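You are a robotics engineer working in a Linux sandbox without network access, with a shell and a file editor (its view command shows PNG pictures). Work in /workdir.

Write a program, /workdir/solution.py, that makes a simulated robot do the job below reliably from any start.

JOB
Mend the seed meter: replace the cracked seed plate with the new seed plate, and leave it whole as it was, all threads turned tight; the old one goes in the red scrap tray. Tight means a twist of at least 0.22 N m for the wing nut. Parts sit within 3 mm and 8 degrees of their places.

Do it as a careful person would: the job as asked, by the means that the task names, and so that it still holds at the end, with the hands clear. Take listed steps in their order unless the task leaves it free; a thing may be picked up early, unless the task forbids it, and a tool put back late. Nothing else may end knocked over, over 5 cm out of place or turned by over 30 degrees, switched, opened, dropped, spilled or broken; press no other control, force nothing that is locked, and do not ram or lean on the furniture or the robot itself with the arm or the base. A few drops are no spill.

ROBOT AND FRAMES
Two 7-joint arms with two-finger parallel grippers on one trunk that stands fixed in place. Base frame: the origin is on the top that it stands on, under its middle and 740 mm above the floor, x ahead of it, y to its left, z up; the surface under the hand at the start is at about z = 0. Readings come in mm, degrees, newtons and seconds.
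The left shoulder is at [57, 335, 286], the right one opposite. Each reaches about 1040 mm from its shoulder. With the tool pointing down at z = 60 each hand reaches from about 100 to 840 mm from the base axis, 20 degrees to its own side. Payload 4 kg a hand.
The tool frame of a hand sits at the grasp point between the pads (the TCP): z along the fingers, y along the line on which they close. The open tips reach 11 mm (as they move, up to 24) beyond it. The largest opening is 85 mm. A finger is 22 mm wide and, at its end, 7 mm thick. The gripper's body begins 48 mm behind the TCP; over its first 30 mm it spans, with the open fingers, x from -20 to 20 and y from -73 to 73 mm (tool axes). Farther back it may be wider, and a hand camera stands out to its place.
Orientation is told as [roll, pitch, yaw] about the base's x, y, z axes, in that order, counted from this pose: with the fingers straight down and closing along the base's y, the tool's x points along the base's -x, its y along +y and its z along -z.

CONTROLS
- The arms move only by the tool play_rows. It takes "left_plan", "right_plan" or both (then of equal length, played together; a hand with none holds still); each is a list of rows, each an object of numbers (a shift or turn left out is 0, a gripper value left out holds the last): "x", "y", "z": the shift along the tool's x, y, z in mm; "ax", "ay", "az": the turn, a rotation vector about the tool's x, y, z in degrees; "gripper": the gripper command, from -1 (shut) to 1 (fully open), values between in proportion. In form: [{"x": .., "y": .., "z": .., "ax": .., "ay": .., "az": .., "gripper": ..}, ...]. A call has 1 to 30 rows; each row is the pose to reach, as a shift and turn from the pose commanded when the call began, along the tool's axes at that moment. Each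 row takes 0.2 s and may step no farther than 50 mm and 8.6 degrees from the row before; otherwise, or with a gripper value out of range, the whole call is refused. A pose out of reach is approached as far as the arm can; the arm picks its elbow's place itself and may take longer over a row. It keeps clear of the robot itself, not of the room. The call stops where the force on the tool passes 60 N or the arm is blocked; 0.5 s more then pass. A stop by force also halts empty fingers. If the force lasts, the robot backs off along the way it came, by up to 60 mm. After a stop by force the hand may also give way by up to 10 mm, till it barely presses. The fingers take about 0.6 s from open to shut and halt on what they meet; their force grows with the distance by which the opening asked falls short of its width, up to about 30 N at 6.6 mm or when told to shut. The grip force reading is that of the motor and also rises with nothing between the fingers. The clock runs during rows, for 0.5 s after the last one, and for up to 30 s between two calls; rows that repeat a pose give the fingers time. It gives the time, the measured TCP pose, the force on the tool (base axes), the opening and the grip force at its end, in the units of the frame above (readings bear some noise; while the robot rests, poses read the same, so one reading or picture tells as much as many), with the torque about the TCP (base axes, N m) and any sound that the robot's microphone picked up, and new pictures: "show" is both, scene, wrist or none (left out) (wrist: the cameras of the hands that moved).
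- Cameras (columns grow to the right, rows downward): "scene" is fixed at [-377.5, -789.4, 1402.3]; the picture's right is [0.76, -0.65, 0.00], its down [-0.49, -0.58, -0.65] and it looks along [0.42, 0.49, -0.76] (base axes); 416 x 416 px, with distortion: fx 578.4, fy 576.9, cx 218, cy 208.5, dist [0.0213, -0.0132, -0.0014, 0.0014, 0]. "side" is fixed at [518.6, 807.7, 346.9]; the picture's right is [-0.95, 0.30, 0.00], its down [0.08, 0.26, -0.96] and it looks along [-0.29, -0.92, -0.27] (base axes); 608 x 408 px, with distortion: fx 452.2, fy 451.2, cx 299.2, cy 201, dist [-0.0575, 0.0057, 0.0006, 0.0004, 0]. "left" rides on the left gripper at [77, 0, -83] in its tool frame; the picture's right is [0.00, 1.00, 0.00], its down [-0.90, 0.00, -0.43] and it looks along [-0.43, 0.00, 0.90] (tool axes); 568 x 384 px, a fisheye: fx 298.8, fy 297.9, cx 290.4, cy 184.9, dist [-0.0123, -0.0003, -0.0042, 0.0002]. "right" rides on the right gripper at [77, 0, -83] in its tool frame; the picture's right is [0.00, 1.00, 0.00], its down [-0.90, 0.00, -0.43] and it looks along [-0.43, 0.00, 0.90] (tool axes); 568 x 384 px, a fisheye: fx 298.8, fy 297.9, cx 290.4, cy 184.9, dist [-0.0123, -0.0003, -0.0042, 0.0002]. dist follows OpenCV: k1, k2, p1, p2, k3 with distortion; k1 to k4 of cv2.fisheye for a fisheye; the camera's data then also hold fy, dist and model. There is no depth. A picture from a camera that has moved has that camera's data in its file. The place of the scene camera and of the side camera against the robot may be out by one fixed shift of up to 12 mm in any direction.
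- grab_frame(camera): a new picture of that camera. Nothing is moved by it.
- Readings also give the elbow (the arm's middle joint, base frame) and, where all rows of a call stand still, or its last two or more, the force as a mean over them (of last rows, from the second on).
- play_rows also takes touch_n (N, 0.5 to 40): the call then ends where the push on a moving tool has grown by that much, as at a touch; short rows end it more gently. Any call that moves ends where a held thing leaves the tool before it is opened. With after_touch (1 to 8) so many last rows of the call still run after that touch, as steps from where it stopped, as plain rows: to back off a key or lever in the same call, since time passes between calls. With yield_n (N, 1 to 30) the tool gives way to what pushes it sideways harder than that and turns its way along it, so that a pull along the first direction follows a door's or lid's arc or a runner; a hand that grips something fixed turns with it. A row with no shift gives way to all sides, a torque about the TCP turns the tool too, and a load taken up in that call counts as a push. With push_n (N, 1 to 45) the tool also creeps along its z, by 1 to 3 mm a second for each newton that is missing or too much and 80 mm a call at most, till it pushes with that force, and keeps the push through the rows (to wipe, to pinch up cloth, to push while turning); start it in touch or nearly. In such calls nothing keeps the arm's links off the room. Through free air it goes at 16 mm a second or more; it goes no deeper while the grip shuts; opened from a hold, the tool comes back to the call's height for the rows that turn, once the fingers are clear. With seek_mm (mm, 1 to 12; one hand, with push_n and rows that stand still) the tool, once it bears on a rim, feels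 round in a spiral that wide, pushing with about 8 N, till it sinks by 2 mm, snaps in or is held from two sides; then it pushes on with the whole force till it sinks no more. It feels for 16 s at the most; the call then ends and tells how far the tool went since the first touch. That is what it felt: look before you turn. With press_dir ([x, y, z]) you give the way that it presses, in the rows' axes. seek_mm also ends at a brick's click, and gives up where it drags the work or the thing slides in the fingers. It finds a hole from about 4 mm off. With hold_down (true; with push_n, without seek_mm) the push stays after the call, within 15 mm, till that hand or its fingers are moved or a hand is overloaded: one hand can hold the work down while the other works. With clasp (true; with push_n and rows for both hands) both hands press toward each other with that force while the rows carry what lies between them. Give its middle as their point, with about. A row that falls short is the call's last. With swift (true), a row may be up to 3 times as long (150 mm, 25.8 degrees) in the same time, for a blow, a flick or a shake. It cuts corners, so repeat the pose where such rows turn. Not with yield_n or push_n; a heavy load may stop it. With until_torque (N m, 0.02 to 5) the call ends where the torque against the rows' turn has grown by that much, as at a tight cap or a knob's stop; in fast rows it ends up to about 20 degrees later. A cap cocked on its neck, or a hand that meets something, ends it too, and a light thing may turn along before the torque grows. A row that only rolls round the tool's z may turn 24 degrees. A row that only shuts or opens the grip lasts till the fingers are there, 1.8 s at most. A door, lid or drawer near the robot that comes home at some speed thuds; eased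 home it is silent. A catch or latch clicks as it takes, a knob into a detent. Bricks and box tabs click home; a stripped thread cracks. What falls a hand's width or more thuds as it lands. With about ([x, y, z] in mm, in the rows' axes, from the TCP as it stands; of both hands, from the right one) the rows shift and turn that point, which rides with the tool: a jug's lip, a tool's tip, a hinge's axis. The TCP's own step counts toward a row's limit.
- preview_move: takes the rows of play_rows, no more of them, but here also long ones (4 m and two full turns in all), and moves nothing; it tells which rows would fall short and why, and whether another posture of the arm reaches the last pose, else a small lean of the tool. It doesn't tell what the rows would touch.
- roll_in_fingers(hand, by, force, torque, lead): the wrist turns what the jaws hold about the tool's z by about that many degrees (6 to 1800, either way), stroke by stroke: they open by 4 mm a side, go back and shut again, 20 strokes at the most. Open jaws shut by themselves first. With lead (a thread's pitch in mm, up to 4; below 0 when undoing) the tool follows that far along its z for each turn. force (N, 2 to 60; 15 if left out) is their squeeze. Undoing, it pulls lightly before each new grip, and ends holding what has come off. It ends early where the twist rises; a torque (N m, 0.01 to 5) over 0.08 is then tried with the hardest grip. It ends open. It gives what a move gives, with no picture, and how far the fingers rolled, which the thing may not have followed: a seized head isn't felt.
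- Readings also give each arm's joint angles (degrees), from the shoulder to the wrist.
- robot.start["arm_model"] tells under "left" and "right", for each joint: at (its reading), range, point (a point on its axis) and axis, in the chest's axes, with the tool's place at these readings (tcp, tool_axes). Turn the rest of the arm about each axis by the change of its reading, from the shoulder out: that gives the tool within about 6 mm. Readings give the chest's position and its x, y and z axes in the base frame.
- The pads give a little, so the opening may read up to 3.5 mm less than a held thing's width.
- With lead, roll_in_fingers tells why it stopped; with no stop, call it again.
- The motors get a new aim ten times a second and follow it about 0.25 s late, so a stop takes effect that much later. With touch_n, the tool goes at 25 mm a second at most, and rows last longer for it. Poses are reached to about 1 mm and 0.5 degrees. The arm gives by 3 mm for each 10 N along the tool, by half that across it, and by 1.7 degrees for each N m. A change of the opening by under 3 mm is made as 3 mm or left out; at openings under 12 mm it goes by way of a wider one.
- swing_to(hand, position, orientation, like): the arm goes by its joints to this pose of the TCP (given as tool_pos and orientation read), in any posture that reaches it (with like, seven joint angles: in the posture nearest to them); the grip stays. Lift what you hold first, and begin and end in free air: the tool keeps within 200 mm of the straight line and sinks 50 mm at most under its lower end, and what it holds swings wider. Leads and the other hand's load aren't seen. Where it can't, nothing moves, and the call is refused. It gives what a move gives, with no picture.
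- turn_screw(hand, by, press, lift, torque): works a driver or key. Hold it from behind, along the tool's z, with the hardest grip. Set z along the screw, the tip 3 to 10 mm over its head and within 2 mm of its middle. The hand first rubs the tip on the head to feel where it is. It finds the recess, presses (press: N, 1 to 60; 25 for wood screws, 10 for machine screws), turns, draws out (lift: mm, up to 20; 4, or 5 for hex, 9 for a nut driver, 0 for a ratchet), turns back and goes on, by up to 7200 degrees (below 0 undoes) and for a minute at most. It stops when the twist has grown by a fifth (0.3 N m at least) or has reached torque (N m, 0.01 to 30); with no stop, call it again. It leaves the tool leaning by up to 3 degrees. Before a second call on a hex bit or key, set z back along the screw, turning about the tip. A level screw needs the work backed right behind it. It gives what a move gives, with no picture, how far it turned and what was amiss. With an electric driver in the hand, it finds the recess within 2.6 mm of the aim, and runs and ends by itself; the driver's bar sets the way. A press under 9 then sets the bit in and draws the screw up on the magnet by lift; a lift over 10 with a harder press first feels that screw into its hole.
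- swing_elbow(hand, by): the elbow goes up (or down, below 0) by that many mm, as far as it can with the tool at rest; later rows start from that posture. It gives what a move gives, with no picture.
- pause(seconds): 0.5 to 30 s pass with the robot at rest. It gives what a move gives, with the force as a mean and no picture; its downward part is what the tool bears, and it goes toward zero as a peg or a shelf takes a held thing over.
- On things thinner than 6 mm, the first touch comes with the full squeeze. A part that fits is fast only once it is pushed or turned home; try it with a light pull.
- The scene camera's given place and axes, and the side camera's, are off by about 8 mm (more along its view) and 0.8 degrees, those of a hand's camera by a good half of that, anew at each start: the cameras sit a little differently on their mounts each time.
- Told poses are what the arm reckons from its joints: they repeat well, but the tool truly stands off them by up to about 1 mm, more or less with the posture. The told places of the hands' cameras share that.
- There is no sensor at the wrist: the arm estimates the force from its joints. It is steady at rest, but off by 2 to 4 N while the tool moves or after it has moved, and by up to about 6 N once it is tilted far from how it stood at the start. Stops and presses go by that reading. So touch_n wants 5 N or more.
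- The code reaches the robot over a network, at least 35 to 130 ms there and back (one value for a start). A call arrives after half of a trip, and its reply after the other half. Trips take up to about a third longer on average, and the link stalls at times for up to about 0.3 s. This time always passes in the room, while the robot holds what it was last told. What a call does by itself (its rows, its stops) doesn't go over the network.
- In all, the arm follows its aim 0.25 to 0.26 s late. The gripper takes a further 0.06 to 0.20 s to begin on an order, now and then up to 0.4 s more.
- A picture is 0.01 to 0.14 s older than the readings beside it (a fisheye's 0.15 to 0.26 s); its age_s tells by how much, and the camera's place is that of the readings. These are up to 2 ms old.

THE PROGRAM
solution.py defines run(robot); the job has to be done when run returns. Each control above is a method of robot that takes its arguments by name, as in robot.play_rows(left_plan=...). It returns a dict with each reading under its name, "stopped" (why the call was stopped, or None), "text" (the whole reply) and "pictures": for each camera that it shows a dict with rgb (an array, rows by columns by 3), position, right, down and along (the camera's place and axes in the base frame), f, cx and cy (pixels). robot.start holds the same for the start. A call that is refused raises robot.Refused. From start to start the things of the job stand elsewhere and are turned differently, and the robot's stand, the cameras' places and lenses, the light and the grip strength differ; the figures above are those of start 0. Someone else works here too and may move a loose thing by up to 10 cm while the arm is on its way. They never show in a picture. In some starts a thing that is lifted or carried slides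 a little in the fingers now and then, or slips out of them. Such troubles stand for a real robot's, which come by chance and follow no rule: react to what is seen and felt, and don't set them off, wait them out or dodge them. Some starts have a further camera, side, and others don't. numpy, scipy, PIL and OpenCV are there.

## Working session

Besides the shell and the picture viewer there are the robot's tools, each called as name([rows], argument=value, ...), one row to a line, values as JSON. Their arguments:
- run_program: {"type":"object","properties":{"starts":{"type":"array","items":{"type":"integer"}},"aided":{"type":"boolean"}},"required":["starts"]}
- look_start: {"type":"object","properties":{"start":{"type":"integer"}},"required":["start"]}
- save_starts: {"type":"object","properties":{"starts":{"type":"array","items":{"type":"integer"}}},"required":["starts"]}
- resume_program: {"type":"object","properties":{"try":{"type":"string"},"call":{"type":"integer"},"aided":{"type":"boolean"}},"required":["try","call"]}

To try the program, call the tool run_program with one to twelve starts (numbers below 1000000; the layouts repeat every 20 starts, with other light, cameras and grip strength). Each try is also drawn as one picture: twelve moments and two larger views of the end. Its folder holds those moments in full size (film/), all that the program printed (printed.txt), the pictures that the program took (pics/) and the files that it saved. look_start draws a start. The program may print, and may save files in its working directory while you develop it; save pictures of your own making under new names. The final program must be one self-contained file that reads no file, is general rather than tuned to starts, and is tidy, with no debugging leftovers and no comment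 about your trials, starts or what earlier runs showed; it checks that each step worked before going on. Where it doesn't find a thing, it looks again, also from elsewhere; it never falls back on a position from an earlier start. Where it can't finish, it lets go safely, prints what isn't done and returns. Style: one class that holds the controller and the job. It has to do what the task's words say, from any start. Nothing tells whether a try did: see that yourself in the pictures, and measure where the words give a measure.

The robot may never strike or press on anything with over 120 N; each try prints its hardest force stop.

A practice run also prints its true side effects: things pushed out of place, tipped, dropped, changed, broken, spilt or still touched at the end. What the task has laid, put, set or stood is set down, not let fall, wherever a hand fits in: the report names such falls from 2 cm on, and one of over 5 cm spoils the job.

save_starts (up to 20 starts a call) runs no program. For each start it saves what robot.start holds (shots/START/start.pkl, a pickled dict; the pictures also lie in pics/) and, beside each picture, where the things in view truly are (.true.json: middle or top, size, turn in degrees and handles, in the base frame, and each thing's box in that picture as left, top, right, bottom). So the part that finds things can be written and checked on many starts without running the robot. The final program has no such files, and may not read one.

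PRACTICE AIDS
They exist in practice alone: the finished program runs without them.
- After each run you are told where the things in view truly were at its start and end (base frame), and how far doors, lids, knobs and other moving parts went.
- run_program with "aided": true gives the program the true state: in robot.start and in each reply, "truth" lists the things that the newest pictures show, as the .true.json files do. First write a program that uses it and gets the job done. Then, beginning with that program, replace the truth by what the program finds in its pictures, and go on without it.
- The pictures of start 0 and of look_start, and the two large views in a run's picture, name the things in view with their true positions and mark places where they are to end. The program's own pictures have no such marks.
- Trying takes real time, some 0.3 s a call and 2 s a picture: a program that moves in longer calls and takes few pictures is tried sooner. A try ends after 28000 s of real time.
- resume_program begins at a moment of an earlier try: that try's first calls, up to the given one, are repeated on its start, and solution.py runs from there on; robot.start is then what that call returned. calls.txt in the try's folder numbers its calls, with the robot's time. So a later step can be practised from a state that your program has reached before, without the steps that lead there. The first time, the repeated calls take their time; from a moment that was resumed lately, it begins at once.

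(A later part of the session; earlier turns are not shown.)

run_program(starts=[11,12,21,16,24,25,22,23,26,28,33,37], aided=true)

```text
start 11: the program ran to its end; ended at 496 s after 270 calls; force stops 0; side effects: none; picture: runs/021_start11/film.png
truly, at the start (base frame, mm): seed plate middle [244.0, 153.0, 11.0], turned -173.0 degrees; cut-off brush middle [254.0, -50.0, 51.0], turned -90.0 degrees; hub cone middle [190.0, -50.0, 68.0], turned -90.0 degrees; wing nut middle [190.0, -50.0, 89.0], turned -90.0 degrees; cracked seed plate middle [190.0, -50.0, 47.0], turned -90.0 degrees; red scrap tray top [210.0, -340.0, 4.0], turned -90.0 degrees; leaflet middle [472.0, -166.0, 133.0], turned -101.0 degrees; red scrap tray middle [210.0, -340.0, 13.0], turned -90.0 degrees; oil bottle middle [565.0, -550.0, 109.0], turned -84.0 degrees
truly, at the end (base frame, mm): seed plate middle [190.0, -51.0, 47.0], turned -150.0 degrees; cut-off brush middle [254.0, -51.0, 51.0], turned -90.0 degrees; hub cone middle [191.0, -51.0, 68.0], turned -165.0 degrees; wing nut middle [190.0, -50.0, 97.0], turned 90.0 degrees; cracked seed plate middle [210.0, -339.0, 15.0], turned -90.0 degrees; red scrap tray top [210.0, -340.0, 4.0], turned -90.0 degrees
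DROP nut put_down 53 [  -0. -150.   11.] 0
take off the wing nut: the nut slipped out of the fingers
DROP cone lift 72 [ 1. -0. 68.] 0
take off the cone: the cone slipped out of the fingers
DROP brush put_down 138 [275. 238.   8.] 3
take off the brush: the brush slipped out of the fingers
The seed meter is mended.
sim 495.6 real 915 calls 270

start 12: the program ran to its end; ended at 796 s after 426 calls; force stops 0; side effects: none; picture: runs/021_start12/film.png
truly, at the start (base frame, mm): seed plate middle [14.0, 147.0, 11.0], turned -21.0 degrees; cut-off brush middle [305.0, 100.0, 51.0], turned -90.0 degrees; hub cone middle [240.0, 100.0, 68.0], turned -90.0 degrees; wing nut middle [240.0, 100.0, 89.0], turned -90.0 degrees; cracked seed plate middle [240.0, 100.0, 47.0], turned -90.0 degrees; red scrap tray top [260.0, -190.0, 4.0], turned -90.0 degrees; leaflet middle [491.0, -24.0, 133.0], turned -95.0 degrees; red scrap tray middle [260.0, -190.0, 13.0], turned -90.0 degrees; oil bottle middle [604.0, 720.0, 109.0], turned -113.0 degrees
truly, at the end (base frame, mm): seed plate middle [240.0, 100.0, 47.0], turned -30.0 degrees; cut-off brush middle [305.0, 100.0, 51.0], turned -90.0 degrees; hub cone middle [241.0, 100.0, 68.0], turned -74.0 degrees; wing nut middle [240.0, 100.0, 97.0], turned 30.0 degrees; cracked seed plate middle [261.0, -187.0, 15.0], turned -90.0 degrees; red scrap tray top [260.0, -190.0, 4.0], turned -90.0 degrees; leaflet middle [491.0, -24.0, 133.0], turned -95.0 degrees; red scrap tray middle [260.0, -190.0, 13.0], turned -90.0 degrees
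DROP cone put_down 74 [-66. -90.  21.] 6
take off the cone: the cone slipped out of the fingers
DROP brush put_down 206 [ 31. -15.  59.] 155
fit the brush: the brush slipped out of the fingers
fit the brush: the brush slipped out of the fingers
DROP cone put_down 352 [-62. -79.  20.] 6
fit the cone: the cone slipped out of the fingers
DROP nut put_down 391 [71. 83. 19.] 0
put on and tighten the wing nut: the nut slipped out of the fingers
The seed meter is mended.
sim 796.1 real 1340 calls 426

start 21: the program ran to its end; ended at 671 s after 352 calls; force stops 0; side effects: none; picture: runs/021_start21/film.png
truly, at the start (base frame, mm): seed plate middle [240.0, 218.0, 11.0], turned -43.0 degrees; cut-off brush middle [354.0, 0.0, 51.0], turned -90.0 degrees; hub cone middle [290.0, 0.0, 68.0], turned -90.0 degrees; wing nut middle [290.0, 0.0, 89.0], turned -90.0 degrees; cracked seed plate middle [290.0, 0.0, 47.0], turned -90.0 degrees; red scrap tray top [310.0, -290.0, 4.0], turned -90.0 degrees; leaflet middle [562.0, -122.0, 133.0], turned -90.0 degrees; red scrap tray middle [310.0, -290.0, 13.0], turned -90.0 degrees; oil bottle middle [665.0, -500.0, 109.0], turned -84.0 degrees
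truly, at the end (base frame, mm): seed plate middle [290.0, -1.0, 47.0], turned -30.0 degrees; cut-off brush middle [354.0, 0.0, 51.0], turned -90.0 degrees; hub cone middle [291.0, -1.0, 68.0], turned -91.0 degrees; wing nut middle [290.0, 0.0, 97.0], turned -151.0 degrees; cracked seed plate middle [309.0, -291.0, 15.0], turned -90.0 degrees; red scrap tray top [310.0, -290.0, 4.0], turned -90.0 degrees
DROP cone lift 69 [ 1. -0. 68.] 0
take off the cone: the cone slipped out of the fingers
DROP brush lift 104 [42. 17. 51.] 1
take off the brush: the brush slipped out of the fingers
DROP new plate put_down 158 [-30. 113.  33.] 23
fit the new plate: the new plate slipped out of the fingers
DROP brush lift 202 [-167. -150.    8.] 3
fit the brush: the brush slipped out of the fingers
DROP nut put_down 273 [109. 194.   9.] 90
put on and tighten the wing nut: the nut slipped out of the fingers
The seed meter is mended.
sim 670.9 real 1159 calls 352

start 16: the program ran to its end; ended at 1728 s after 478 calls; force stops 0; side effects: none; picture: runs/021_start16/film.png
truly, at the start (base frame, mm): seed plate middle [278.0, 342.0, 11.0], turned -65.0 degrees; cut-off brush middle [355.0, 100.0, 51.0], turned -90.0 degrees; hub cone middle [290.0, 100.0, 68.0], turned -90.0 degrees; wing nut middle [290.0, 100.0, 89.0], turned -90.0 degrees; cracked seed plate middle [290.0, 100.0, 47.0], turned -90.0 degrees; red scrap tray top [310.0, -190.0, 4.0], turned -90.0 degrees; leaflet middle [550.0, 102.0, 133.0], turned -89.0 degrees; red scrap tray middle [310.0, -190.0, 13.0], turned -90.0 degrees
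truly, at the end (base frame, mm): seed plate middle [278.0, 342.0, 11.0], turned -65.0 degrees; cut-off brush middle [176.0, -89.0, 8.0], turned -91.0 degrees; hub cone middle [290.0, 101.0, 68.0], turned -90.0 degrees; wing nut middle [360.0, 144.0, 28.0], turned -170.0 degrees; cracked seed plate middle [290.0, 100.0, 47.0], turned -90.0 degrees; red scrap tray top [310.0, -190.0, 4.0], turned -90.0 degrees; red scrap tray middle [310.0, -190.0, 13.0], turned -90.0 degrees; oil bottle middle [665.0, -400.0, 109.0], turned -84.0 degrees; squeeze bottle middle [642.0, -520.0, 86.0], turned -71.0 degrees
DROP nut put_down 55 [70. 43. 28.] 65
take off the wing nut: the nut slipped out of the fingers
take off the wing nut: the nut is nowhere to be seen
DROP brush put_down 150 [-114. -190.    8.] 3
take off the wing nut: the brush slipped out of the fingers
DROP cone lift 171 [ 0.  0. 68.] 0
take off the wing nut: the cone slipped out of the fingers
take off the wing nut: no way is seen to take the nut
take off the wing nut: the nut is nowhere to be seen
take off the wing nut: the nut is nowhere to be seen
take off the wing nut: the nut is nowhere to be seen
GUARD
sim 1728.0 real 2702 calls 479

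start 24: the program ran to its end; ended at 789 s after 348 calls; force stops 0; side effects: none; picture: runs/021_start24/film.png
truly, at the start (base frame, mm): seed plate middle [72.0, 144.0, 11.0], turned 119.0 degrees; cut-off brush middle [304.0, -50.0, 51.0], turned -90.0 degrees; hub cone middle [240.0, -50.0, 68.0], turned -90.0 degrees; wing nut middle [240.0, -50.0, 89.0], turned -90.0 degrees; cracked seed plate middle [240.0, -50.0, 47.0], turned -90.0 degrees; red scrap tray top [260.0, -340.0, 4.0], turned -90.0 degrees; leaflet middle [515.0, -56.0, 133.0], turned -77.0 degrees; red scrap tray middle [260.0, -340.0, 13.0], turned -90.0 degrees; oil bottle middle [615.0, -550.0, 109.0], turned -84.0 degrees; squeeze bottle middle [592.0, -670.0, 86.0], turned -71.0 degrees
truly, at the end (base frame, mm): seed plate middle [241.0, -50.0, 47.0], turned 90.0 degrees; cut-off brush middle [305.0, -51.0, 51.0], turned -90.0 degrees; hub cone middle [240.0, -50.0, 68.0], turned -70.0 degrees; wing nut middle [240.0, -50.0, 96.0], turned 119.0 degrees; cracked seed plate middle [261.0, -340.0, 15.0], turned -90.0 degrees; red scrap tray top [260.0, -340.0, 4.0], turned -90.0 degrees; leaflet middle [515.0, -56.0, 133.0], turned -77.0 degrees
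DROP nut lift 51 [-40.  16.  50.] 90
take off the wing nut: the nut slipped out of the fingers
DROP cone lift 108 [-0.  2. 68.] 0
take off the cone: the cone slipped out of the fingers
DROP brush put_down 144 [123.  42.  24.] 90
take off the brush: the brush slipped out of the fingers
fit the new plate: swing_to was refused: it found no way there; nothing moved
fit the new plate: the new plate slipped out of the fingers
fit the cone: the cone slipped out of the fingers
DROP nut put_down 337 [ 0.  0. 97.] 0
put on and tighten the wing nut: the nut slipped out of the fingers
The seed meter is mended.
sim 789.2 real 1298 calls 348

start 25: the program ran to its end; ended at 600 s after 314 calls; force stops 0; side effects: none; picture: runs/021_start25/film.png
truly, at the start (base frame, mm): seed plate middle [327.0, 415.0, 11.0], turned 171.0 degrees; cut-off brush middle [354.0, 50.0, 51.0], turned -90.0 degrees; hub cone middle [290.0, 50.0, 68.0], turned -90.0 degrees; wing nut middle [290.0, 50.0, 89.0], turned -90.0 degrees; cracked seed plate middle [290.0, 50.0, 47.0], turned -90.0 degrees; red scrap tray top [310.0, -240.0, 4.0], turned -90.0 degrees; leaflet middle [548.0, -14.0, 133.0], turned -97.0 degrees; red scrap tray middle [310.0, -240.0, 13.0], turned -90.0 degrees; oil bottle middle [654.0, 670.0, 109.0], turned -113.0 degrees
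truly, at the end (base frame, mm): seed plate middle [290.0, 50.0, 47.0], turned 150.0 degrees; cut-off brush middle [354.0, 50.0, 51.0], turned -90.0 degrees; hub cone middle [291.0, 50.0, 68.0], turned 64.0 degrees; wing nut middle [290.0, 50.0, 97.0], turned 60.0 degrees; cracked seed plate middle [311.0, -244.0, 15.0], turned -90.0 degrees; red scrap tray top [310.0, -243.0, 4.0], turned -90.0 degrees; leaflet middle [548.0, -14.0, 133.0], turned -97.0 degrees; red scrap tray middle [310.0, -243.0, 13.0], turned -90.0 degrees
DROP cone put_down 71 [-185.   37.   10.] 0
take off the cone: the cone slipped out of the fingers
DROP brush lift 98 [53.  4. 57.] 22
take off the brush: the brush slipped out of the fingers
DROP old plate put_down 139 [   7. -137.   16.] 5
put the cracked plate in the scrap tray: the old plate slipped out of the fingers
DROP new plate lift 176 [ 36. 363.  11.] 0
fit the new plate: the new plate slipped out of the fingers
DROP brush lift 236 [-32. 184.   8.] 3
fit the brush: the brush slipped out of the fingers
The seed meter is mended.
sim 599.6 real 996 calls 314

start 22: the program ran to its end; ended at 838 s after 410 calls; force stops 0; side effects: none; picture: runs/021_start22/film.png
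truly, at the start (base frame, mm): seed plate middle [242.0, 229.0, 11.0], turned 110.0 degrees; cut-off brush middle [354.0, 0.0, 51.0], turned -90.0 degrees; hub cone middle [290.0, 0.0, 68.0], turned -90.0 degrees; wing nut middle [290.0, 0.0, 89.0], turned -90.0 degrees; cracked seed plate middle [290.0, 0.0, 47.0], turned -90.0 degrees; red scrap tray top [310.0, -290.0, 4.0], turned -90.0 degrees; leaflet middle [592.0, -61.0, 133.0], turned -84.0 degrees; red scrap tray middle [310.0, -290.0, 13.0], turned -90.0 degrees
truly, at the end (base frame, mm): seed plate middle [291.0, 0.0, 47.0], turned 90.0 degrees; cut-off brush middle [354.0, 0.0, 51.0], turned -90.0 degrees; hub cone middle [290.0, 0.0, 68.0], turned 158.0 degrees; wing nut middle [290.0, 0.0, 97.0], turned -30.0 degrees; cracked seed plate middle [312.0, -291.0, 15.0], turned -90.0 degrees; red scrap tray top [310.0, -290.0, 4.0], turned -90.0 degrees
survey the bench: the pictures of the meter do not agree
survey the bench: the pictures of the meter do not agree
survey the bench: the meter is nowhere to be seen
survey the bench: the pictures of the meter do not agree
survey the bench: the pictures of the meter do not agree
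DROP nut put_down 142 [ 77. 147.   9.] 90
take off the wing nut: the nut slipped out of the fingers
DROP cone lift 191 [  75. -103.   18.] 19
take off the cone: the cone slipped out of the fingers
DROP old plate lift 255 [ 0. -1. 47.] 0
put the cracked plate in the scrap tray: the old plate slipped out of the fingers
DROP brush lift 316 [-159.   35.    8.] 3
fit the brush: the brush slipped out of the fingers
DROP cone lift 359 [-167. -109.   10.] 0
fit the cone: the cone slipped out of the fingers
The seed meter is mended.
sim 837.7 real 1412 calls 410

start 23: the program ran to its end; ended at 868 s after 399 calls; force stops 0; side effects: none; picture: runs/021_start23/film.png
truly, at the start (base frame, mm): seed plate middle [129.0, 171.0, 11.0], turned -16.0 degrees; cut-off brush middle [354.0, -50.0, 51.0], turned -90.0 degrees; hub cone middle [290.0, -50.0, 68.0], turned -90.0 degrees; wing nut middle [290.0, -50.0, 89.0], turned -90.0 degrees; cracked seed plate middle [290.0, -50.0, 47.0], turned -90.0 degrees; red scrap tray top [310.0, -340.0, 4.0], turned -90.0 degrees; red scrap tray middle [310.0, -340.0, 13.0], turned -90.0 degrees; leaflet middle [572.0, -138.0, 133.0], turned -78.0 degrees; oil bottle middle [665.0, -550.0, 109.0], turned -84.0 degrees
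truly, at the end (base frame, mm): seed plate middle [290.0, -49.0, 47.0], turned -30.0 degrees; cut-off brush middle [355.0, -50.0, 51.0], turned -90.0 degrees; hub cone middle [291.0, -51.0, 68.0], turned -81.0 degrees; wing nut middle [290.0, -50.0, 97.0], turned 60.0 degrees; cracked seed plate middle [312.0, -339.0, 15.0], turned -90.0 degrees; red scrap tray top [310.0, -340.0, 4.0], turned -90.0 degrees
DROP nut lift 57 [-0.  0. 97.] 0
take off the wing nut: the nut slipped out of the fingers
DROP cone lift 102 [-1. -0. 68.] 0
take off the cone: the cone slipped out of the fingers
DROP brush lift 180 [41. -5. 58.] 157
take off the brush: the brush slipped out of the fingers
put the cracked plate in the scrap tray: the old plate slipped out of the fingers
DROP nut lift 367 [ 55. 171.  11.] 0
put on and tighten the wing nut: the nut slipped out of the fingers
The seed meter is mended.
sim 867.8 real 1389 calls 399

start 26: the program ran to its end; ended at 541 s after 271 calls; force stops 0; side effects: none; picture: runs/021_start26/film.png
truly, at the start (base frame, mm): seed plate middle [164.0, 170.0, 11.0], turned -117.0 degrees; cut-off brush middle [354.0, -50.0, 51.0], turned -90.0 degrees; hub cone middle [290.0, -50.0, 68.0], turned -90.0 degrees; wing nut middle [290.0, -50.0, 89.0], turned -90.0 degrees; cracked seed plate middle [290.0, -50.0, 47.0], turned -90.0 degrees; red scrap tray top [310.0, -340.0, 4.0], turned -90.0 degrees; leaflet middle [534.0, 69.0, 133.0], turned -89.0 degrees; red scrap tray middle [310.0, -340.0, 13.0], turned -90.0 degrees
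truly, at the end (base frame, mm): seed plate middle [290.0, -50.0, 47.0], turned -90.0 degrees; cut-off brush middle [354.0, -49.0, 51.0], turned -90.0 degrees; hub cone middle [291.0, -50.0, 68.0], turned -90.0 degrees; wing nut middle [290.0, -50.0, 97.0], turned -90.0 degrees; cracked seed plate middle [308.0, -339.0, 15.0], turned -91.0 degrees; red scrap tray top [310.0, -340.0, 4.0], turned -90.0 degrees; leaflet middle [534.0, 69.0, 133.0], turned -89.0 degrees
DROP nut put_down 51 [ 72. 173.  11.] 0
take off the wing nut: the nut slipped out of the fingers
DROP old plate put_down 109 [  17. -276.   15.] 0
put the cracked plate in the scrap tray: the old plate slipped out of the fingers
DROP brush put_down 198 [-114. -154.    8.] 3
fit the brush: the brush slipped out of the fingers
The seed meter is mended.
sim 541.0 real 910 calls 271

start 28: the program ran to its end; ended at 1344 s after 689 calls; force stops 0; side effects: none; picture: runs/021_start28/film.png
truly, at the start (base frame, mm): seed plate middle [217.0, 417.0, 11.0], turned -12.0 degrees; cut-off brush middle [355.0, 100.0, 51.0], turned -90.0 degrees; hub cone middle [290.0, 100.0, 68.0], turned -90.0 degrees; wing nut middle [290.0, 100.0, 89.0], turned -90.0 degrees; cracked seed plate middle [290.0, 100.0, 47.0], turned -90.0 degrees; red scrap tray top [310.0, -190.0, 4.0], turned -90.0 degrees; leaflet middle [579.0, 122.0, 133.0], turned -84.0 degrees; red scrap tray middle [310.0, -190.0, 13.0], turned -90.0 degrees
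truly, at the end (base frame, mm): seed plate middle [290.0, 101.0, 47.0], turned -30.0 degrees; cut-off brush middle [354.0, 99.0, 51.0], turned -90.0 degrees; hub cone middle [290.0, 100.0, 68.0], turned -55.0 degrees; wing nut middle [290.0, 100.0, 97.0], turned 0.0 degrees; cracked seed plate middle [311.0, -189.0, 15.0], turned -90.0 degrees; red scrap tray top [310.0, -190.0, 4.0], turned -90.0 degrees; red scrap tray middle [310.0, -190.0, 13.0], turned -90.0 degrees
DROP nut lift 48 [ 0.  0. 97.] 0
take off the wing nut: the nut slipped out of the fingers
take off the wing nut: the nut slipped out of the fingers
DROP brush lift 138 [64.  0. 51.] 3
take off the brush: the brush slipped out of the fingers
take off the brush: the brush slipped out of the fingers
fit the new plate: the new plate slipped out of the fingers
fit the cone: the cone slipped out of the fingers
fit the cone: the cone slipped out of the fingers
fit the cone: the cone slipped out of the fingers
fit the cone: the cone met something on the way down
DROP cone put_down 511 [ 67. 232.  10.] 180
fit the cone: the cone slipped out of the fingers
fit the cone: the cone met something on the way down
fit the cone: the cone slipped out of the fingers
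DROP nut lift 608 [-118.   20.    9.] 90
put on and tighten the wing nut: the nut slipped out of the fingers
The seed meter is mended.
sim 1344.2 real 2173 calls 689

start 33: the program ran to its end; ended at 663 s after 344 calls; force stops 0; side effects: none; picture: runs/021_start33/film.png
truly, at the start (base frame, mm): seed plate middle [187.0, 157.0, 11.0], turned 156.0 degrees; cut-off brush middle [354.0, -100.0, 51.0], turned -90.0 degrees; hub cone middle [290.0, -100.0, 68.0], turned -90.0 degrees; wing nut middle [290.0, -100.0, 89.0], turned -90.0 degrees; cracked seed plate middle [290.0, -100.0, 47.0], turned -90.0 degrees; red scrap tray top [310.0, -390.0, 4.0], turned -90.0 degrees; red scrap tray middle [310.0, -390.0, 13.0], turned -90.0 degrees; oil bottle middle [665.0, -600.0, 109.0], turned -84.0 degrees; leaflet middle [534.0, -185.0, 133.0], turned -91.0 degrees; squeeze bottle middle [641.0, -720.0, 86.0], turned -71.0 degrees
truly, at the end (base frame, mm): seed plate middle [290.0, -101.0, 47.0], turned 150.0 degrees; cut-off brush middle [354.0, -101.0, 51.0], turned -90.0 degrees; hub cone middle [291.0, -100.0, 68.0], turned -97.0 degrees; wing nut middle [290.0, -100.0, 97.0], turned -58.0 degrees; cracked seed plate middle [311.0, -390.0, 15.0], turned -90.0 degrees; red scrap tray top [310.0, -390.0, 4.0], turned -90.0 degrees
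DROP nut put_down 53 [111.  85.  11.] 0
take off the wing nut: the nut slipped out of the fingers
DROP cone lift 84 [ 0. -1. 68.] 0
take off the cone: the cone slipped out of the fingers
DROP brush put_down 122 [ 47. -17.  51.] 2
take off the brush: the brush slipped out of the fingers
DROP new plate put_down 198 [-74. 172.  11.] 0
fit the new plate: the new plate slipped out of the fingers
fit the brush: the brush slipped out of the fingers
DROP cone put_down 289 [ 4. 41. 59.] 22
fit the cone: the cone slipped out of the fingers
The seed meter is mended.
sim 662.6 real 1126 calls 344

start 37: the program ran to its end; ended at 665 s after 340 calls; force stops 0; side effects: none; picture: runs/021_start37/film.png
truly, at the start (base frame, mm): seed plate middle [230.0, 419.0, 11.0], turned -161.0 degrees; cut-off brush middle [255.0, 50.0, 51.0], turned -90.0 degrees; hub cone middle [190.0, 50.0, 68.0], turned -90.0 degrees; wing nut middle [190.0, 50.0, 89.0], turned -90.0 degrees; cracked seed plate middle [190.0, 50.0, 47.0], turned -90.0 degrees; red scrap tray top [210.0, -240.0, 4.0], turned -90.0 degrees; leaflet middle [449.0, 12.0, 133.0], turned -100.0 degrees; oil bottle middle [554.0, 670.0, 109.0], turned -113.0 degrees
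truly, at the end (base frame, mm): seed plate middle [191.0, 50.0, 47.0], turned -150.0 degrees; cut-off brush middle [255.0, 50.0, 51.0], turned -90.0 degrees; hub cone middle [190.0, 50.0, 68.0], turned -141.0 degrees; wing nut middle [190.0, 50.0, 97.0], turned 0.0 degrees; cracked seed plate middle [211.0, -242.0, 15.0], turned -90.0 degrees; red scrap tray top [210.0, -240.0, 4.0], turned -90.0 degrees; leaflet middle [449.0, 12.0, 133.0], turned -100.0 degrees
DROP nut put_down 56 [46. 77. 19.] 0
take off the wing nut: the nut slipped out of the fingers
DROP cone lift 92 [-0. -1. 68.] 0
take off the cone: the cone slipped out of the fingers
DROP brush put_down 131 [ 60. 129.  29.] 90
take off the brush: the brush slipped out of the fingers
DROP new plate put_down 204 [ 22. 221.  22.] 11
fit the new plate: the new plate slipped out of the fingers
DROP cone lift 283 [ 64. 176.  10.] 0
fit the cone: the cone slipped out of the fingers
The seed meter is mended.
sim 665.4 real 1115 calls 340
```

```bash
cd /workdir; ls; ls runs | tail -30; cat v/frun.out | tail -30; wc -l src/*.py; cat dev/build.sh
```

```text
__pycache__
dev
old
pics
runs
shots
solution.py
src
src_bak_0630
start0
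v
019_start15
019_start16
019_start18
019_start21
019_start24
019_start5
019_start7
019_start9
020_start0
020_start13
020_start15
020_start17
020_start2
020_start3
020_start5
020_start6
020_start7
020_start8
021_start11
021_start12
021_start16
021_start21
021_start22
021_start23
021_start24
021_start25
021_start26
021_start28
021_start33
021_start37
bash: line 175: dev/frun.sh: Permission denied
  179 src/a_geometry.py
  197 src/b_things.py
  329 src/c_vision.py
  884 src/d_job.py
 1589 total
#!/bin/bash
# build.sh [real_limit] [extra file]  -> solution.py with the harness;  build.sh final -> plain
cd /workdir; cat src/a_geometry.py src/b_things.py src/c_vision.py src/d_job.py > solution.py
if [ "$1" != final ]; then cat dev/harness.py >> solution.py; echo "REAL_LIMIT = ${1:-1500}" >> solution.py; [ -n "$2" ] && cat $2 >> solution.py; fi
python3 -m py_compile solution.py && wc -l solution.py
```

```bash
cd /workdir; cat src/a_geometry.py src/b_things.py
```

```text
"""Mends the seed meter: takes it apart, swaps the seed plate and builds it up again.

Lengths are in mm, angles in degrees, and poses are 4 x 4 matrices in the base frame.
"""
import functools
import itertools
import math
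from types import SimpleNamespace

import cv2
import numpy as np
from scipy.spatial import ConvexHull
from scipy.spatial.transform import Rotation


# ---------------------------------------------------------------- poses

def shift(x=0.0, y=0.0, z=0.0):
    pose = np.eye(4)
    pose[:3, 3] = x, y, z
    return pose


def turn(x=0.0, y=0.0, z=0.0):
    """The pose that turns by a rotation vector."""
    pose = np.eye(4)
    pose[:3, :3] = cv2.Rodrigues(np.radians([x, y, z]))[0]
    return pose


def motion(step):
    """The pose for a shift and a rotation vector."""
    return shift(*step[:3]) @ turn(*step[3:])


def inverse(pose):
    return np.linalg.inv(pose)


def between(start, end):
    """The shift and rotation vector from one pose to another, in the axes of the first."""
    step = inverse(start) @ end
    return np.r_[step[:3, 3], Rotation.from_matrix(step[:3, :3]).as_rotvec(degrees=True)]


def nudged(pose, step, axes=np.eye(4)):
    """The pose shifted, and turned about its own origin, along the given axes."""
    frame = axes.copy()
    frame[:3, 3] = pose[:3, 3]
    return frame @ motion(step) @ inverse(frame) @ pose


def is_near(first, second, distance, angle):
    step = between(first, second)
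    return np.linalg.norm(step[:3]) < distance and np.linalg.norm(step[3:]) < angle


def way_between(start, end, count):
    """Poses along the straight way from one pose to another, without these two."""
    step = between(start, end)
    return [start @ motion(step * share) for share in np.linspace(0, 1, count + 2)[1:-1]]


def at_height(pose, z):
    return shift(z=z - pose[2, 3]) @ pose


def at_origin(pose):
    return shift(*-pose[:3, 3]) @ pose


def carried(pose, points):
    return points @ pose[:3, :3].T + pose[:3, 3]


def unit(vectors):
    return vectors / (np.linalg.norm(vectors, axis=-1, keepdims=True) + 1e-12)


def wrapped(angle, period=360.0):
    return (angle + period / 2) % period - period / 2


def yaw_of(pose):
    return math.degrees(math.atan2(pose[1, 0] - pose[0, 1], pose[0, 0] + pose[1, 1]))


def heading_of(tool):
    """The yaw of a tool, told by the line on which its fingers close."""
    return math.degrees(math.atan2(-tool[0, 1], tool[1, 1]))


def tilt_of(pose):
    return math.degrees(math.acos(np.clip(pose[2, 2], -1, 1)))


def tool_pose(position, yaw=0.0, pitch=0.0):
    """A tool pose with the fingers down, leaning by pitch so that the camera goes up."""
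    return shift(*position) @ turn(z=yaw) @ turn(y=180 + pitch)


def straightened(tool):
    return tool_pose(tool[:3, 3], heading_of(tool))


def lean_of(tool):
    return 180 - tilt_of(tool)


# ---------------------------------------------------------------- shapes

def circle(radius, corners=32, centre=(0.0, 0.0)):
    angles = np.arange(corners) * 2 * np.pi / corners
    return radius * np.c_[np.cos(angles), np.sin(angles)] + centre


def rectangle(x0, x1, y0, y1):
    return np.array([[x0, y0], [x1, y0], [x1, y1], [x0, y1]], float)


def loft(*layers, kind='solid', pose=np.eye(4), spacing=2.0):
    """A piece of a shape, from (outline, z) layers.

    A 'solid' is convex, has edges and hides what is behind it. A 'shell' or a 'hole' only has
    edges, and a 'filler' only hides. An edge is a row of point, tangent, the normals of the two
    faces that meet there, and two flags for shell and hole.
    """
    rings = np.array([carried(pose, np.c_[outline, np.full(len(outline), z)]) for outline, z in layers])
    onward = np.roll(rings, -1, axis=1)
    sides = unit(np.cross((onward - rings)[:-1], np.diff(rings, axis=0))) * (-1 if kind == 'hole' else 1)
    cap = np.broadcast_to(pose[:3, 2], rings[:1].shape)
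    faces = np.concatenate([-cap, sides, cap])
    lines = np.concatenate([
        np.concatenate([rings, onward, faces[:-1], faces[1:]], axis=2),
        np.concatenate([rings[:-1], rings[1:], np.roll(sides, 1, axis=1), sides], axis=2),
    ][:1 if kind == 'hole' else 2]).reshape(-1, 12)
    spans = lines[:, 3:6] - lines[:, :3]
    counts = np.maximum(1, np.round(np.linalg.norm(spans, axis=1) / spacing)).astype(int)
    line = np.repeat(np.arange(len(lines)), counts)
    share = np.concatenate([(np.arange(count) + 0.5) / count for count in counts])
    edges = np.c_[lines[line, :3] + share[:, None] * spans[line], unit(spans)[line], lines[line, 6:],
                  np.tile([kind == 'shell', kind == 'hole'], (len(line), 1))]
    hulls = []
    if kind in ('solid', 'filler'):
        hulls = [np.unique(ConvexHull(rings.reshape(-1, 3)).equations.round(4), axis=0)]
    return SimpleNamespace(edges=edges[:0 if kind == 'filler' else None], hulls=hulls, points=edges[:, :3])


def prism(outline, z0, z1, **options):
    return loft((outline, z0), (outline, z1), **options)


def joined(*pieces):
    return SimpleNamespace(edges=np.vstack([piece.edges for piece in pieces]),
                           hulls=[hull for piece in pieces for hull in piece.hulls],
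                           points=np.vstack([piece.points for piece in pieces]))


def first_hit(shape, pose, origin, targets, shrink=0.0):
    """Where the rays from origin enter the shape, as shares of the way to their targets."""
    back = inverse(pose)
    origin, targets = carried(back, origin), carried(back, targets)
    nearest = np.full(len(targets), np.inf)
    for hull in shape.hulls:
        start = hull[:, :3] @ origin + hull[:, 3] + shrink
        fall = (origin - targets) @ hull[:, :3].T + 1e-9
        share = start / fall
        enter = np.where(fall > 0, share, -np.inf).max(axis=1)
        leave = np.where(fall < 0, share, np.inf).min(axis=1)
        nearest = np.minimum(nearest, np.where((enter < leave) & (leave > 0), enter, np.inf))
    return nearest


def gap_to(shape, pose, points):
    """How far at least the nearest of the points is from the shape."""
    points = carried(inverse(pose), points)
    return min((points @ hull[:, :3].T + hull[:, 3]).max(axis=1).min() for hull in shape.hulls)


# ---------------------------------------------------------------- the things of the job

TRAY_FLOOR = 4.0
THREAD_PITCH = 1.25
THREAD_LENGTH = 8.0
FINGER_ROOM = 22.0      # how much wider than a part the fingers open to pass it
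TIGHT_ROOM = 9.0        # the same where there is little space

METER_BASE = prism(rectangle(-100, 100, -94.8, 94.8), 0, 7.5, spacing=5)
METER_PAN = prism(circle(69.9, 96), 27.8, 41.8, kind='shell', spacing=5)
METER_BLOCK = prism(rectangle(64.4, 89.2, -27.7, 27.7), 7.5, 43.9, spacing=4)


def meter_shape():
    """The bare meter about its axis, with x toward the pins of the brush."""
    posts = [(45, (0, 0), 7.5, 28), (69.9, (0, 0), 27.8, 36), (4, (0, 0), 54, 92),
             *[(2.9, (77, y), 44, 56) for y in (-16, 16)],
             *[(7, corner, 7.5, 12) for corner in rectangle(-86, 86, -81, 81)]]
    return joined(
        METER_BASE, METER_PAN, METER_BLOCK,
        prism(circle(62.4, 96), 36, 41.8, kind='hole', spacing=5),
        prism(circle(10.4, 6), 36, 54, kind='filler', spacing=20),
        prism(circle(10, 8, (0, 30)), -92, -68, kind='filler', pose=turn(z=90) @ turn(x=90), spacing=20),
        *[prism(circle(radius, 24 if radius > 50 else 8, centre), low, high, kind='filler', spacing=20)
          for radius, centre, low, high in posts])


def tray_shape():
    corner = np.array([[1, 0.91], [0.973, 0.973], [0.91, 1]])
    outline = np.vstack([corner @ turn(z=yaw)[:2, :2].T for yaw in range(0, 360, 90)])
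    return joined(
        loft((86.4 * outline, 0), (88.5 * outline, 25), kind='shell', spacing=6),
        prism(86 * outline, 0, TRAY_FLOOR, kind='filler', spacing=50),
        *[prism(rectangle(83, 86, -84, 84), 0, 24, kind='filler', pose=turn(z=yaw), spacing=50)
          for yaw in range(0, 360, 90)])


def plate_shape():
    """A seed plate: a disc with twelve notches and a boss with a six-sided bore."""
    arc, rim = np.radians(np.linspace(-70, -290, 8)), np.radians(np.linspace(4.6, 25.4, 7)[1:-1])
    tooth = np.vstack([np.c_[58 + 5.1 * np.cos(arc), 5.1 * np.sin(arc)], 60 * np.c_[np.cos(rim), np.sin(rim)]])
    outline = np.vstack([tooth @ turn(z=yaw)[:2, :2].T for yaw in range(0, 360, 30)])
    return joined(
        prism(outline, 0, 5, kind='shell', spacing=5),
        prism(circle(60), 0, 5, kind='filler', spacing=20),
        prism(circle(18.8), 5, 22, spacing=3),
        prism(circle(11.2, 6), 0, 22, kind='hole', spacing=1.5))


def brush_shape():
    """The cut-off brush about the middle between its two holes, with its tongue toward -x."""
    return joined(
        prism(rectangle(-10.85, 10.85, -25.8, 25.8), 0.4, 15.9),
        prism(rectangle(-35.5, -10.5, -19.6, 19.6), 6.9, 15.3),
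        prism(rectangle(-34, -23, -18, 18), -1, 6.9, kind='filler', spacing=6),
        *[prism(circle(3.5, 16, (0, y)), 0.4, 15.9, kind='hole') for y in (-16, 16)])


def cone_shape():
    return joined(
        loft((circle(25.85, 48), 0), (circle(25.85, 48), 12), (circle(4.4, 48), 20), spacing=3),
        prism(circle(4.4, 24), 0, 20, kind='hole'))


def nut_shape():
    """The wing nut, with its wings along x."""
    wing = np.array([[7, 1.7], [19.7, 6.4], [21.9, 17.8], [20.6, 20.8], [12.4, 21.8], [7, 11]])
    return joined(
        loft((circle(9.35), 0), (circle(8.1), 13)),
        prism(circle(4.1, 24), 0, 13, kind='hole'),
        *[prism(wing, -1.9, 1.9, pose=turn(z=yaw) @ turn(x=90), spacing=1.5) for yaw in (0, 180)])


def tip_length(opening):
    """How far the finger tips reach beyond the TCP."""
    return float(np.interp(opening, [17, 36, 52, 70, 85], [24.5, 23.6, 21, 16.5, 11]))


def hand_shape(opening):
    """The fingers, their links and the palm, in the tool frame."""
    tip, inner = tip_length(opening), opening / 2
    layers = [(rectangle(-19, 19, 8, 48 + opening / 4), -75),
              (rectangle(-14, 14, inner + 5, inner + 27), tip - 50),
              (rectangle(-11.3, 11.3, inner, inner + 13), tip - 37),
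              (rectangle(-11.3, 11.3, inner, inner + 7.5), tip + 0.3)]
    return joined(prism(rectangle(-38, 38, -45, 45), -140, -72, kind='filler', spacing=20),
                  *[loft(*layers[i:i + 2], kind='filler', pose=turn(z=yaw), spacing=6)
                    for i in range(3) for yaw in (0, 180)])


@functools.lru_cache
def hand_points(width, room=FINGER_ROOM):
    """Points of hand, camera and wrist, with the fingers both close to a part this wide and clear of it."""
    shut = hand_shape(width).points
    palm = np.mgrid[-40:40:10j, -47:47:12j, -140:-70:3j].reshape(3, -1).T
    camera = np.mgrid[48:110:8j, -50:50:13j, -127:-66:5j].reshape(3, -1).T
    return np.vstack([shut + np.sign(shut) * [0, 3, 0], hand_shape(width + room).points, palm, camera,
                      prism(circle(55, 16), -360, -140, kind='filler', spacing=20).points])


def turned_round(rests, step, period=360):
    return [turn(z=yaw) @ rest for rest in rests for yaw in range(0, period, step)]


def thing(shape, colour, patch, middle, symmetry, **details):
    """Describes a thing.

    patch: inner and outer radius of what it shows of its colour from above, about its middle.
    symmetry: the turn about its z after which it is the same, 0 if it is round.
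    twins: its turns that leave its outline nearly the same. marks: (point, whether it has the thing's colour).
    coats: its pieces with their colours. tipped: the ways it may lie other than upright.
    seat: its pose on the meter. entries: the heights at which its holes meet stud, shaft or pins.
    grips: the tool's yaws on it while it stands. floor: the lowest that the finger tips may go on it.
    width: the opening in those grips. pinches: other pairs of points to take it by.
    steady: the greatest tilt from which it surely falls upright.
    """
    return SimpleNamespace(**{**dict(shape=shape, colour=colour, patch=patch, middle=np.array(middle, float),
                                     symmetry=symmetry, twins=[shift()], marks=[], coats=[(shape, colour)], tipped=[],
                                     pinches=[], steady=55),
                              **details})


ARM_COLUMN = prism(circle(46, 12), 0, 700, kind='filler', spacing=200)
TRUNK = joined(prism(circle(52, 12), 0, 105, kind='filler', spacing=200),
               prism(rectangle(-130, -10, -35, 35), 0, 700, kind='filler', spacing=200))
PLATE = dict(
    shape=plate_shape(), patch=(22, 56), middle=(0, 0, 5), symmetry=60, twins=[shift(), turn(z=30)],
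    seat=shift(z=36), entries=(92, 54), grips=range(0, 360, 60), floor=7.3, width=33.6,
    tipped=turned_round([turn(x=tilt) @ turn(z=yaw) for tilt in (12, 24) for yaw in range(0, 30, 5)], 30))
THINGS = {
    'meter': thing(meter_shape(), 'yellow', (61, 71), (0, 0, 40), 360,
                   coats=[(METER_BASE, 'dark'), (METER_BLOCK, 'yellow'), (METER_PAN, 'yellow')]),
    'tray': thing(tray_shape(), 'red', (62, 95), (0, 0, 12), 90),
    'old plate': thing(colour='pale', **PLATE),
    'new plate': thing(colour='green', **PLATE),
    'brush': thing(
        brush_shape(), 'dark', (0, 22), (-10, 0, 10), 360,
        twins=[shift(), shift(z=16.3) @ turn(x=180)],
        marks=[((-28.5, y, z), z > 0) for y in (-12, 0, 12) for z in (-1, 15.3)],
        seat=shift(77, 0, 44), entries=(56,), grips=(0, 180), floor=2.5, width=52,
        tipped=turned_round([turn(x=180), turn(x=90), turn(x=-90), turn(y=90), turn(y=-90)], 12),
        pinches=[((0, -25.8, 8), (0, 25.8, 8)), ((-35.5, 0, 11), (10.85, 0, 11)), ((0, 0, 0.4), (0, 0, 15.9))]),
    'cone': thing(
        cone_shape(), 'pale', (6, 23), (0, 0, 9), 0,
        seat=shift(z=58), entries=(92,), grips=range(0, 360, 30), floor=2, width=52, steady=62,
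        tipped=[turn(x=180), *turned_round([turn(x=22), turn(x=158)], 30), *turned_round([turn(x=90)], 15)],
        pinches=[((x, y, 6), (-x, -y, 6)) for x, y in circle(25.85, 24)[:12]]),
    'nut': thing(
        nut_shape(), 'yellow', (0, 11), (0, 0, 10), 180,
        seat=shift(z=78), entries=(92,), grips=(22.5, 157.5, 202.5, 337.5), floor=3.5, width=17, steady=33,
        tipped=turned_round([turn(x=90) @ turn(z=19), turn(x=90) @ turn(z=-19), turn(x=127), turn(x=180)], 12),
        pinches=[((-21.9, 0, 17.8), (21.9, 0, 17.8)), ((0, -8.5, 6), (0, 8.5, 6)), ((0, 0, 0), (0, 0, 17)),
                 *[((x, -2, 14), (x, 2, 14)) for x in (-21, 21)]]),
}
STACK = ('new plate', 'brush', 'cone', 'nut')       # the order in which the meter is built up
PARTS = ('old plate', *STACK)


def upright_grip(item, yaw, pitch):
    """The tool's pose on a part that stands, in the part's frame."""
    tips = item.floor + 11 * abs(math.sin(math.radians(pitch)))
    return tool_pose((0, 0, tips), yaw, pitch) @ shift(z=-tip_length(item.width))


def grips_on(item, place):
    """The ways to hold a part where it lies: tool pose, width, and a cost for being unusual."""
    if tilt_of(place) < 40:
        for yaw, pitch in itertools.product(item.grips, range(-24, 25, 8)):
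            yield place @ upright_grip(item, yaw, pitch), item.width, 0
    for pinch in item.pinches:
        ends = carried(place, np.array(pinch, float))
        x, y, rise = ends[1] - ends[0]
        width = round(math.dist(*pinch))
        if abs(rise) < 0.45 * width:
            for flip, pitch, aside in itertools.product((0, 180), range(-40, 41, 8), (-5, 0, 5)):
                tips = tool_pose(ends.mean(axis=0) - [0, 0, abs(rise) / 2], flip + math.degrees(math.atan2(-x, y)), pitch)
                yield tips @ shift(x=aside, z=6 - tip_length(width)), width, 20 + 4 * abs(aside)


def is_squarely_held(item, hold):
    """Whether the fingers hold the part about its axis, and from above."""
    tips = carried(inverse(hold), np.array([0, 0, tip_length(item.width)]))
    return lean_of(hold) < 32 and np.hypot(*tips[:2]) < 10


def tilt_cost(item, tilt):
    """A cost for leaving a part at this tilt; it grows with each further move that it will take to right it."""
    return float(np.interp(tilt, [0, item.steady - 10, item.steady, item.steady + 5, 86, 105, 180],
                           [0, 25, 50, 130, 140, 260, 300]))


def righting_pitch(hold):
    """The tool's pitch, within what it can do near the bench, at which a part held like this is most upright."""
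    x, y, z = hold[:3, 2]
    return float(np.clip(math.degrees(math.atan2(x, -z)), -40, 80)) if abs(y) < 0.7 else 0.0
```

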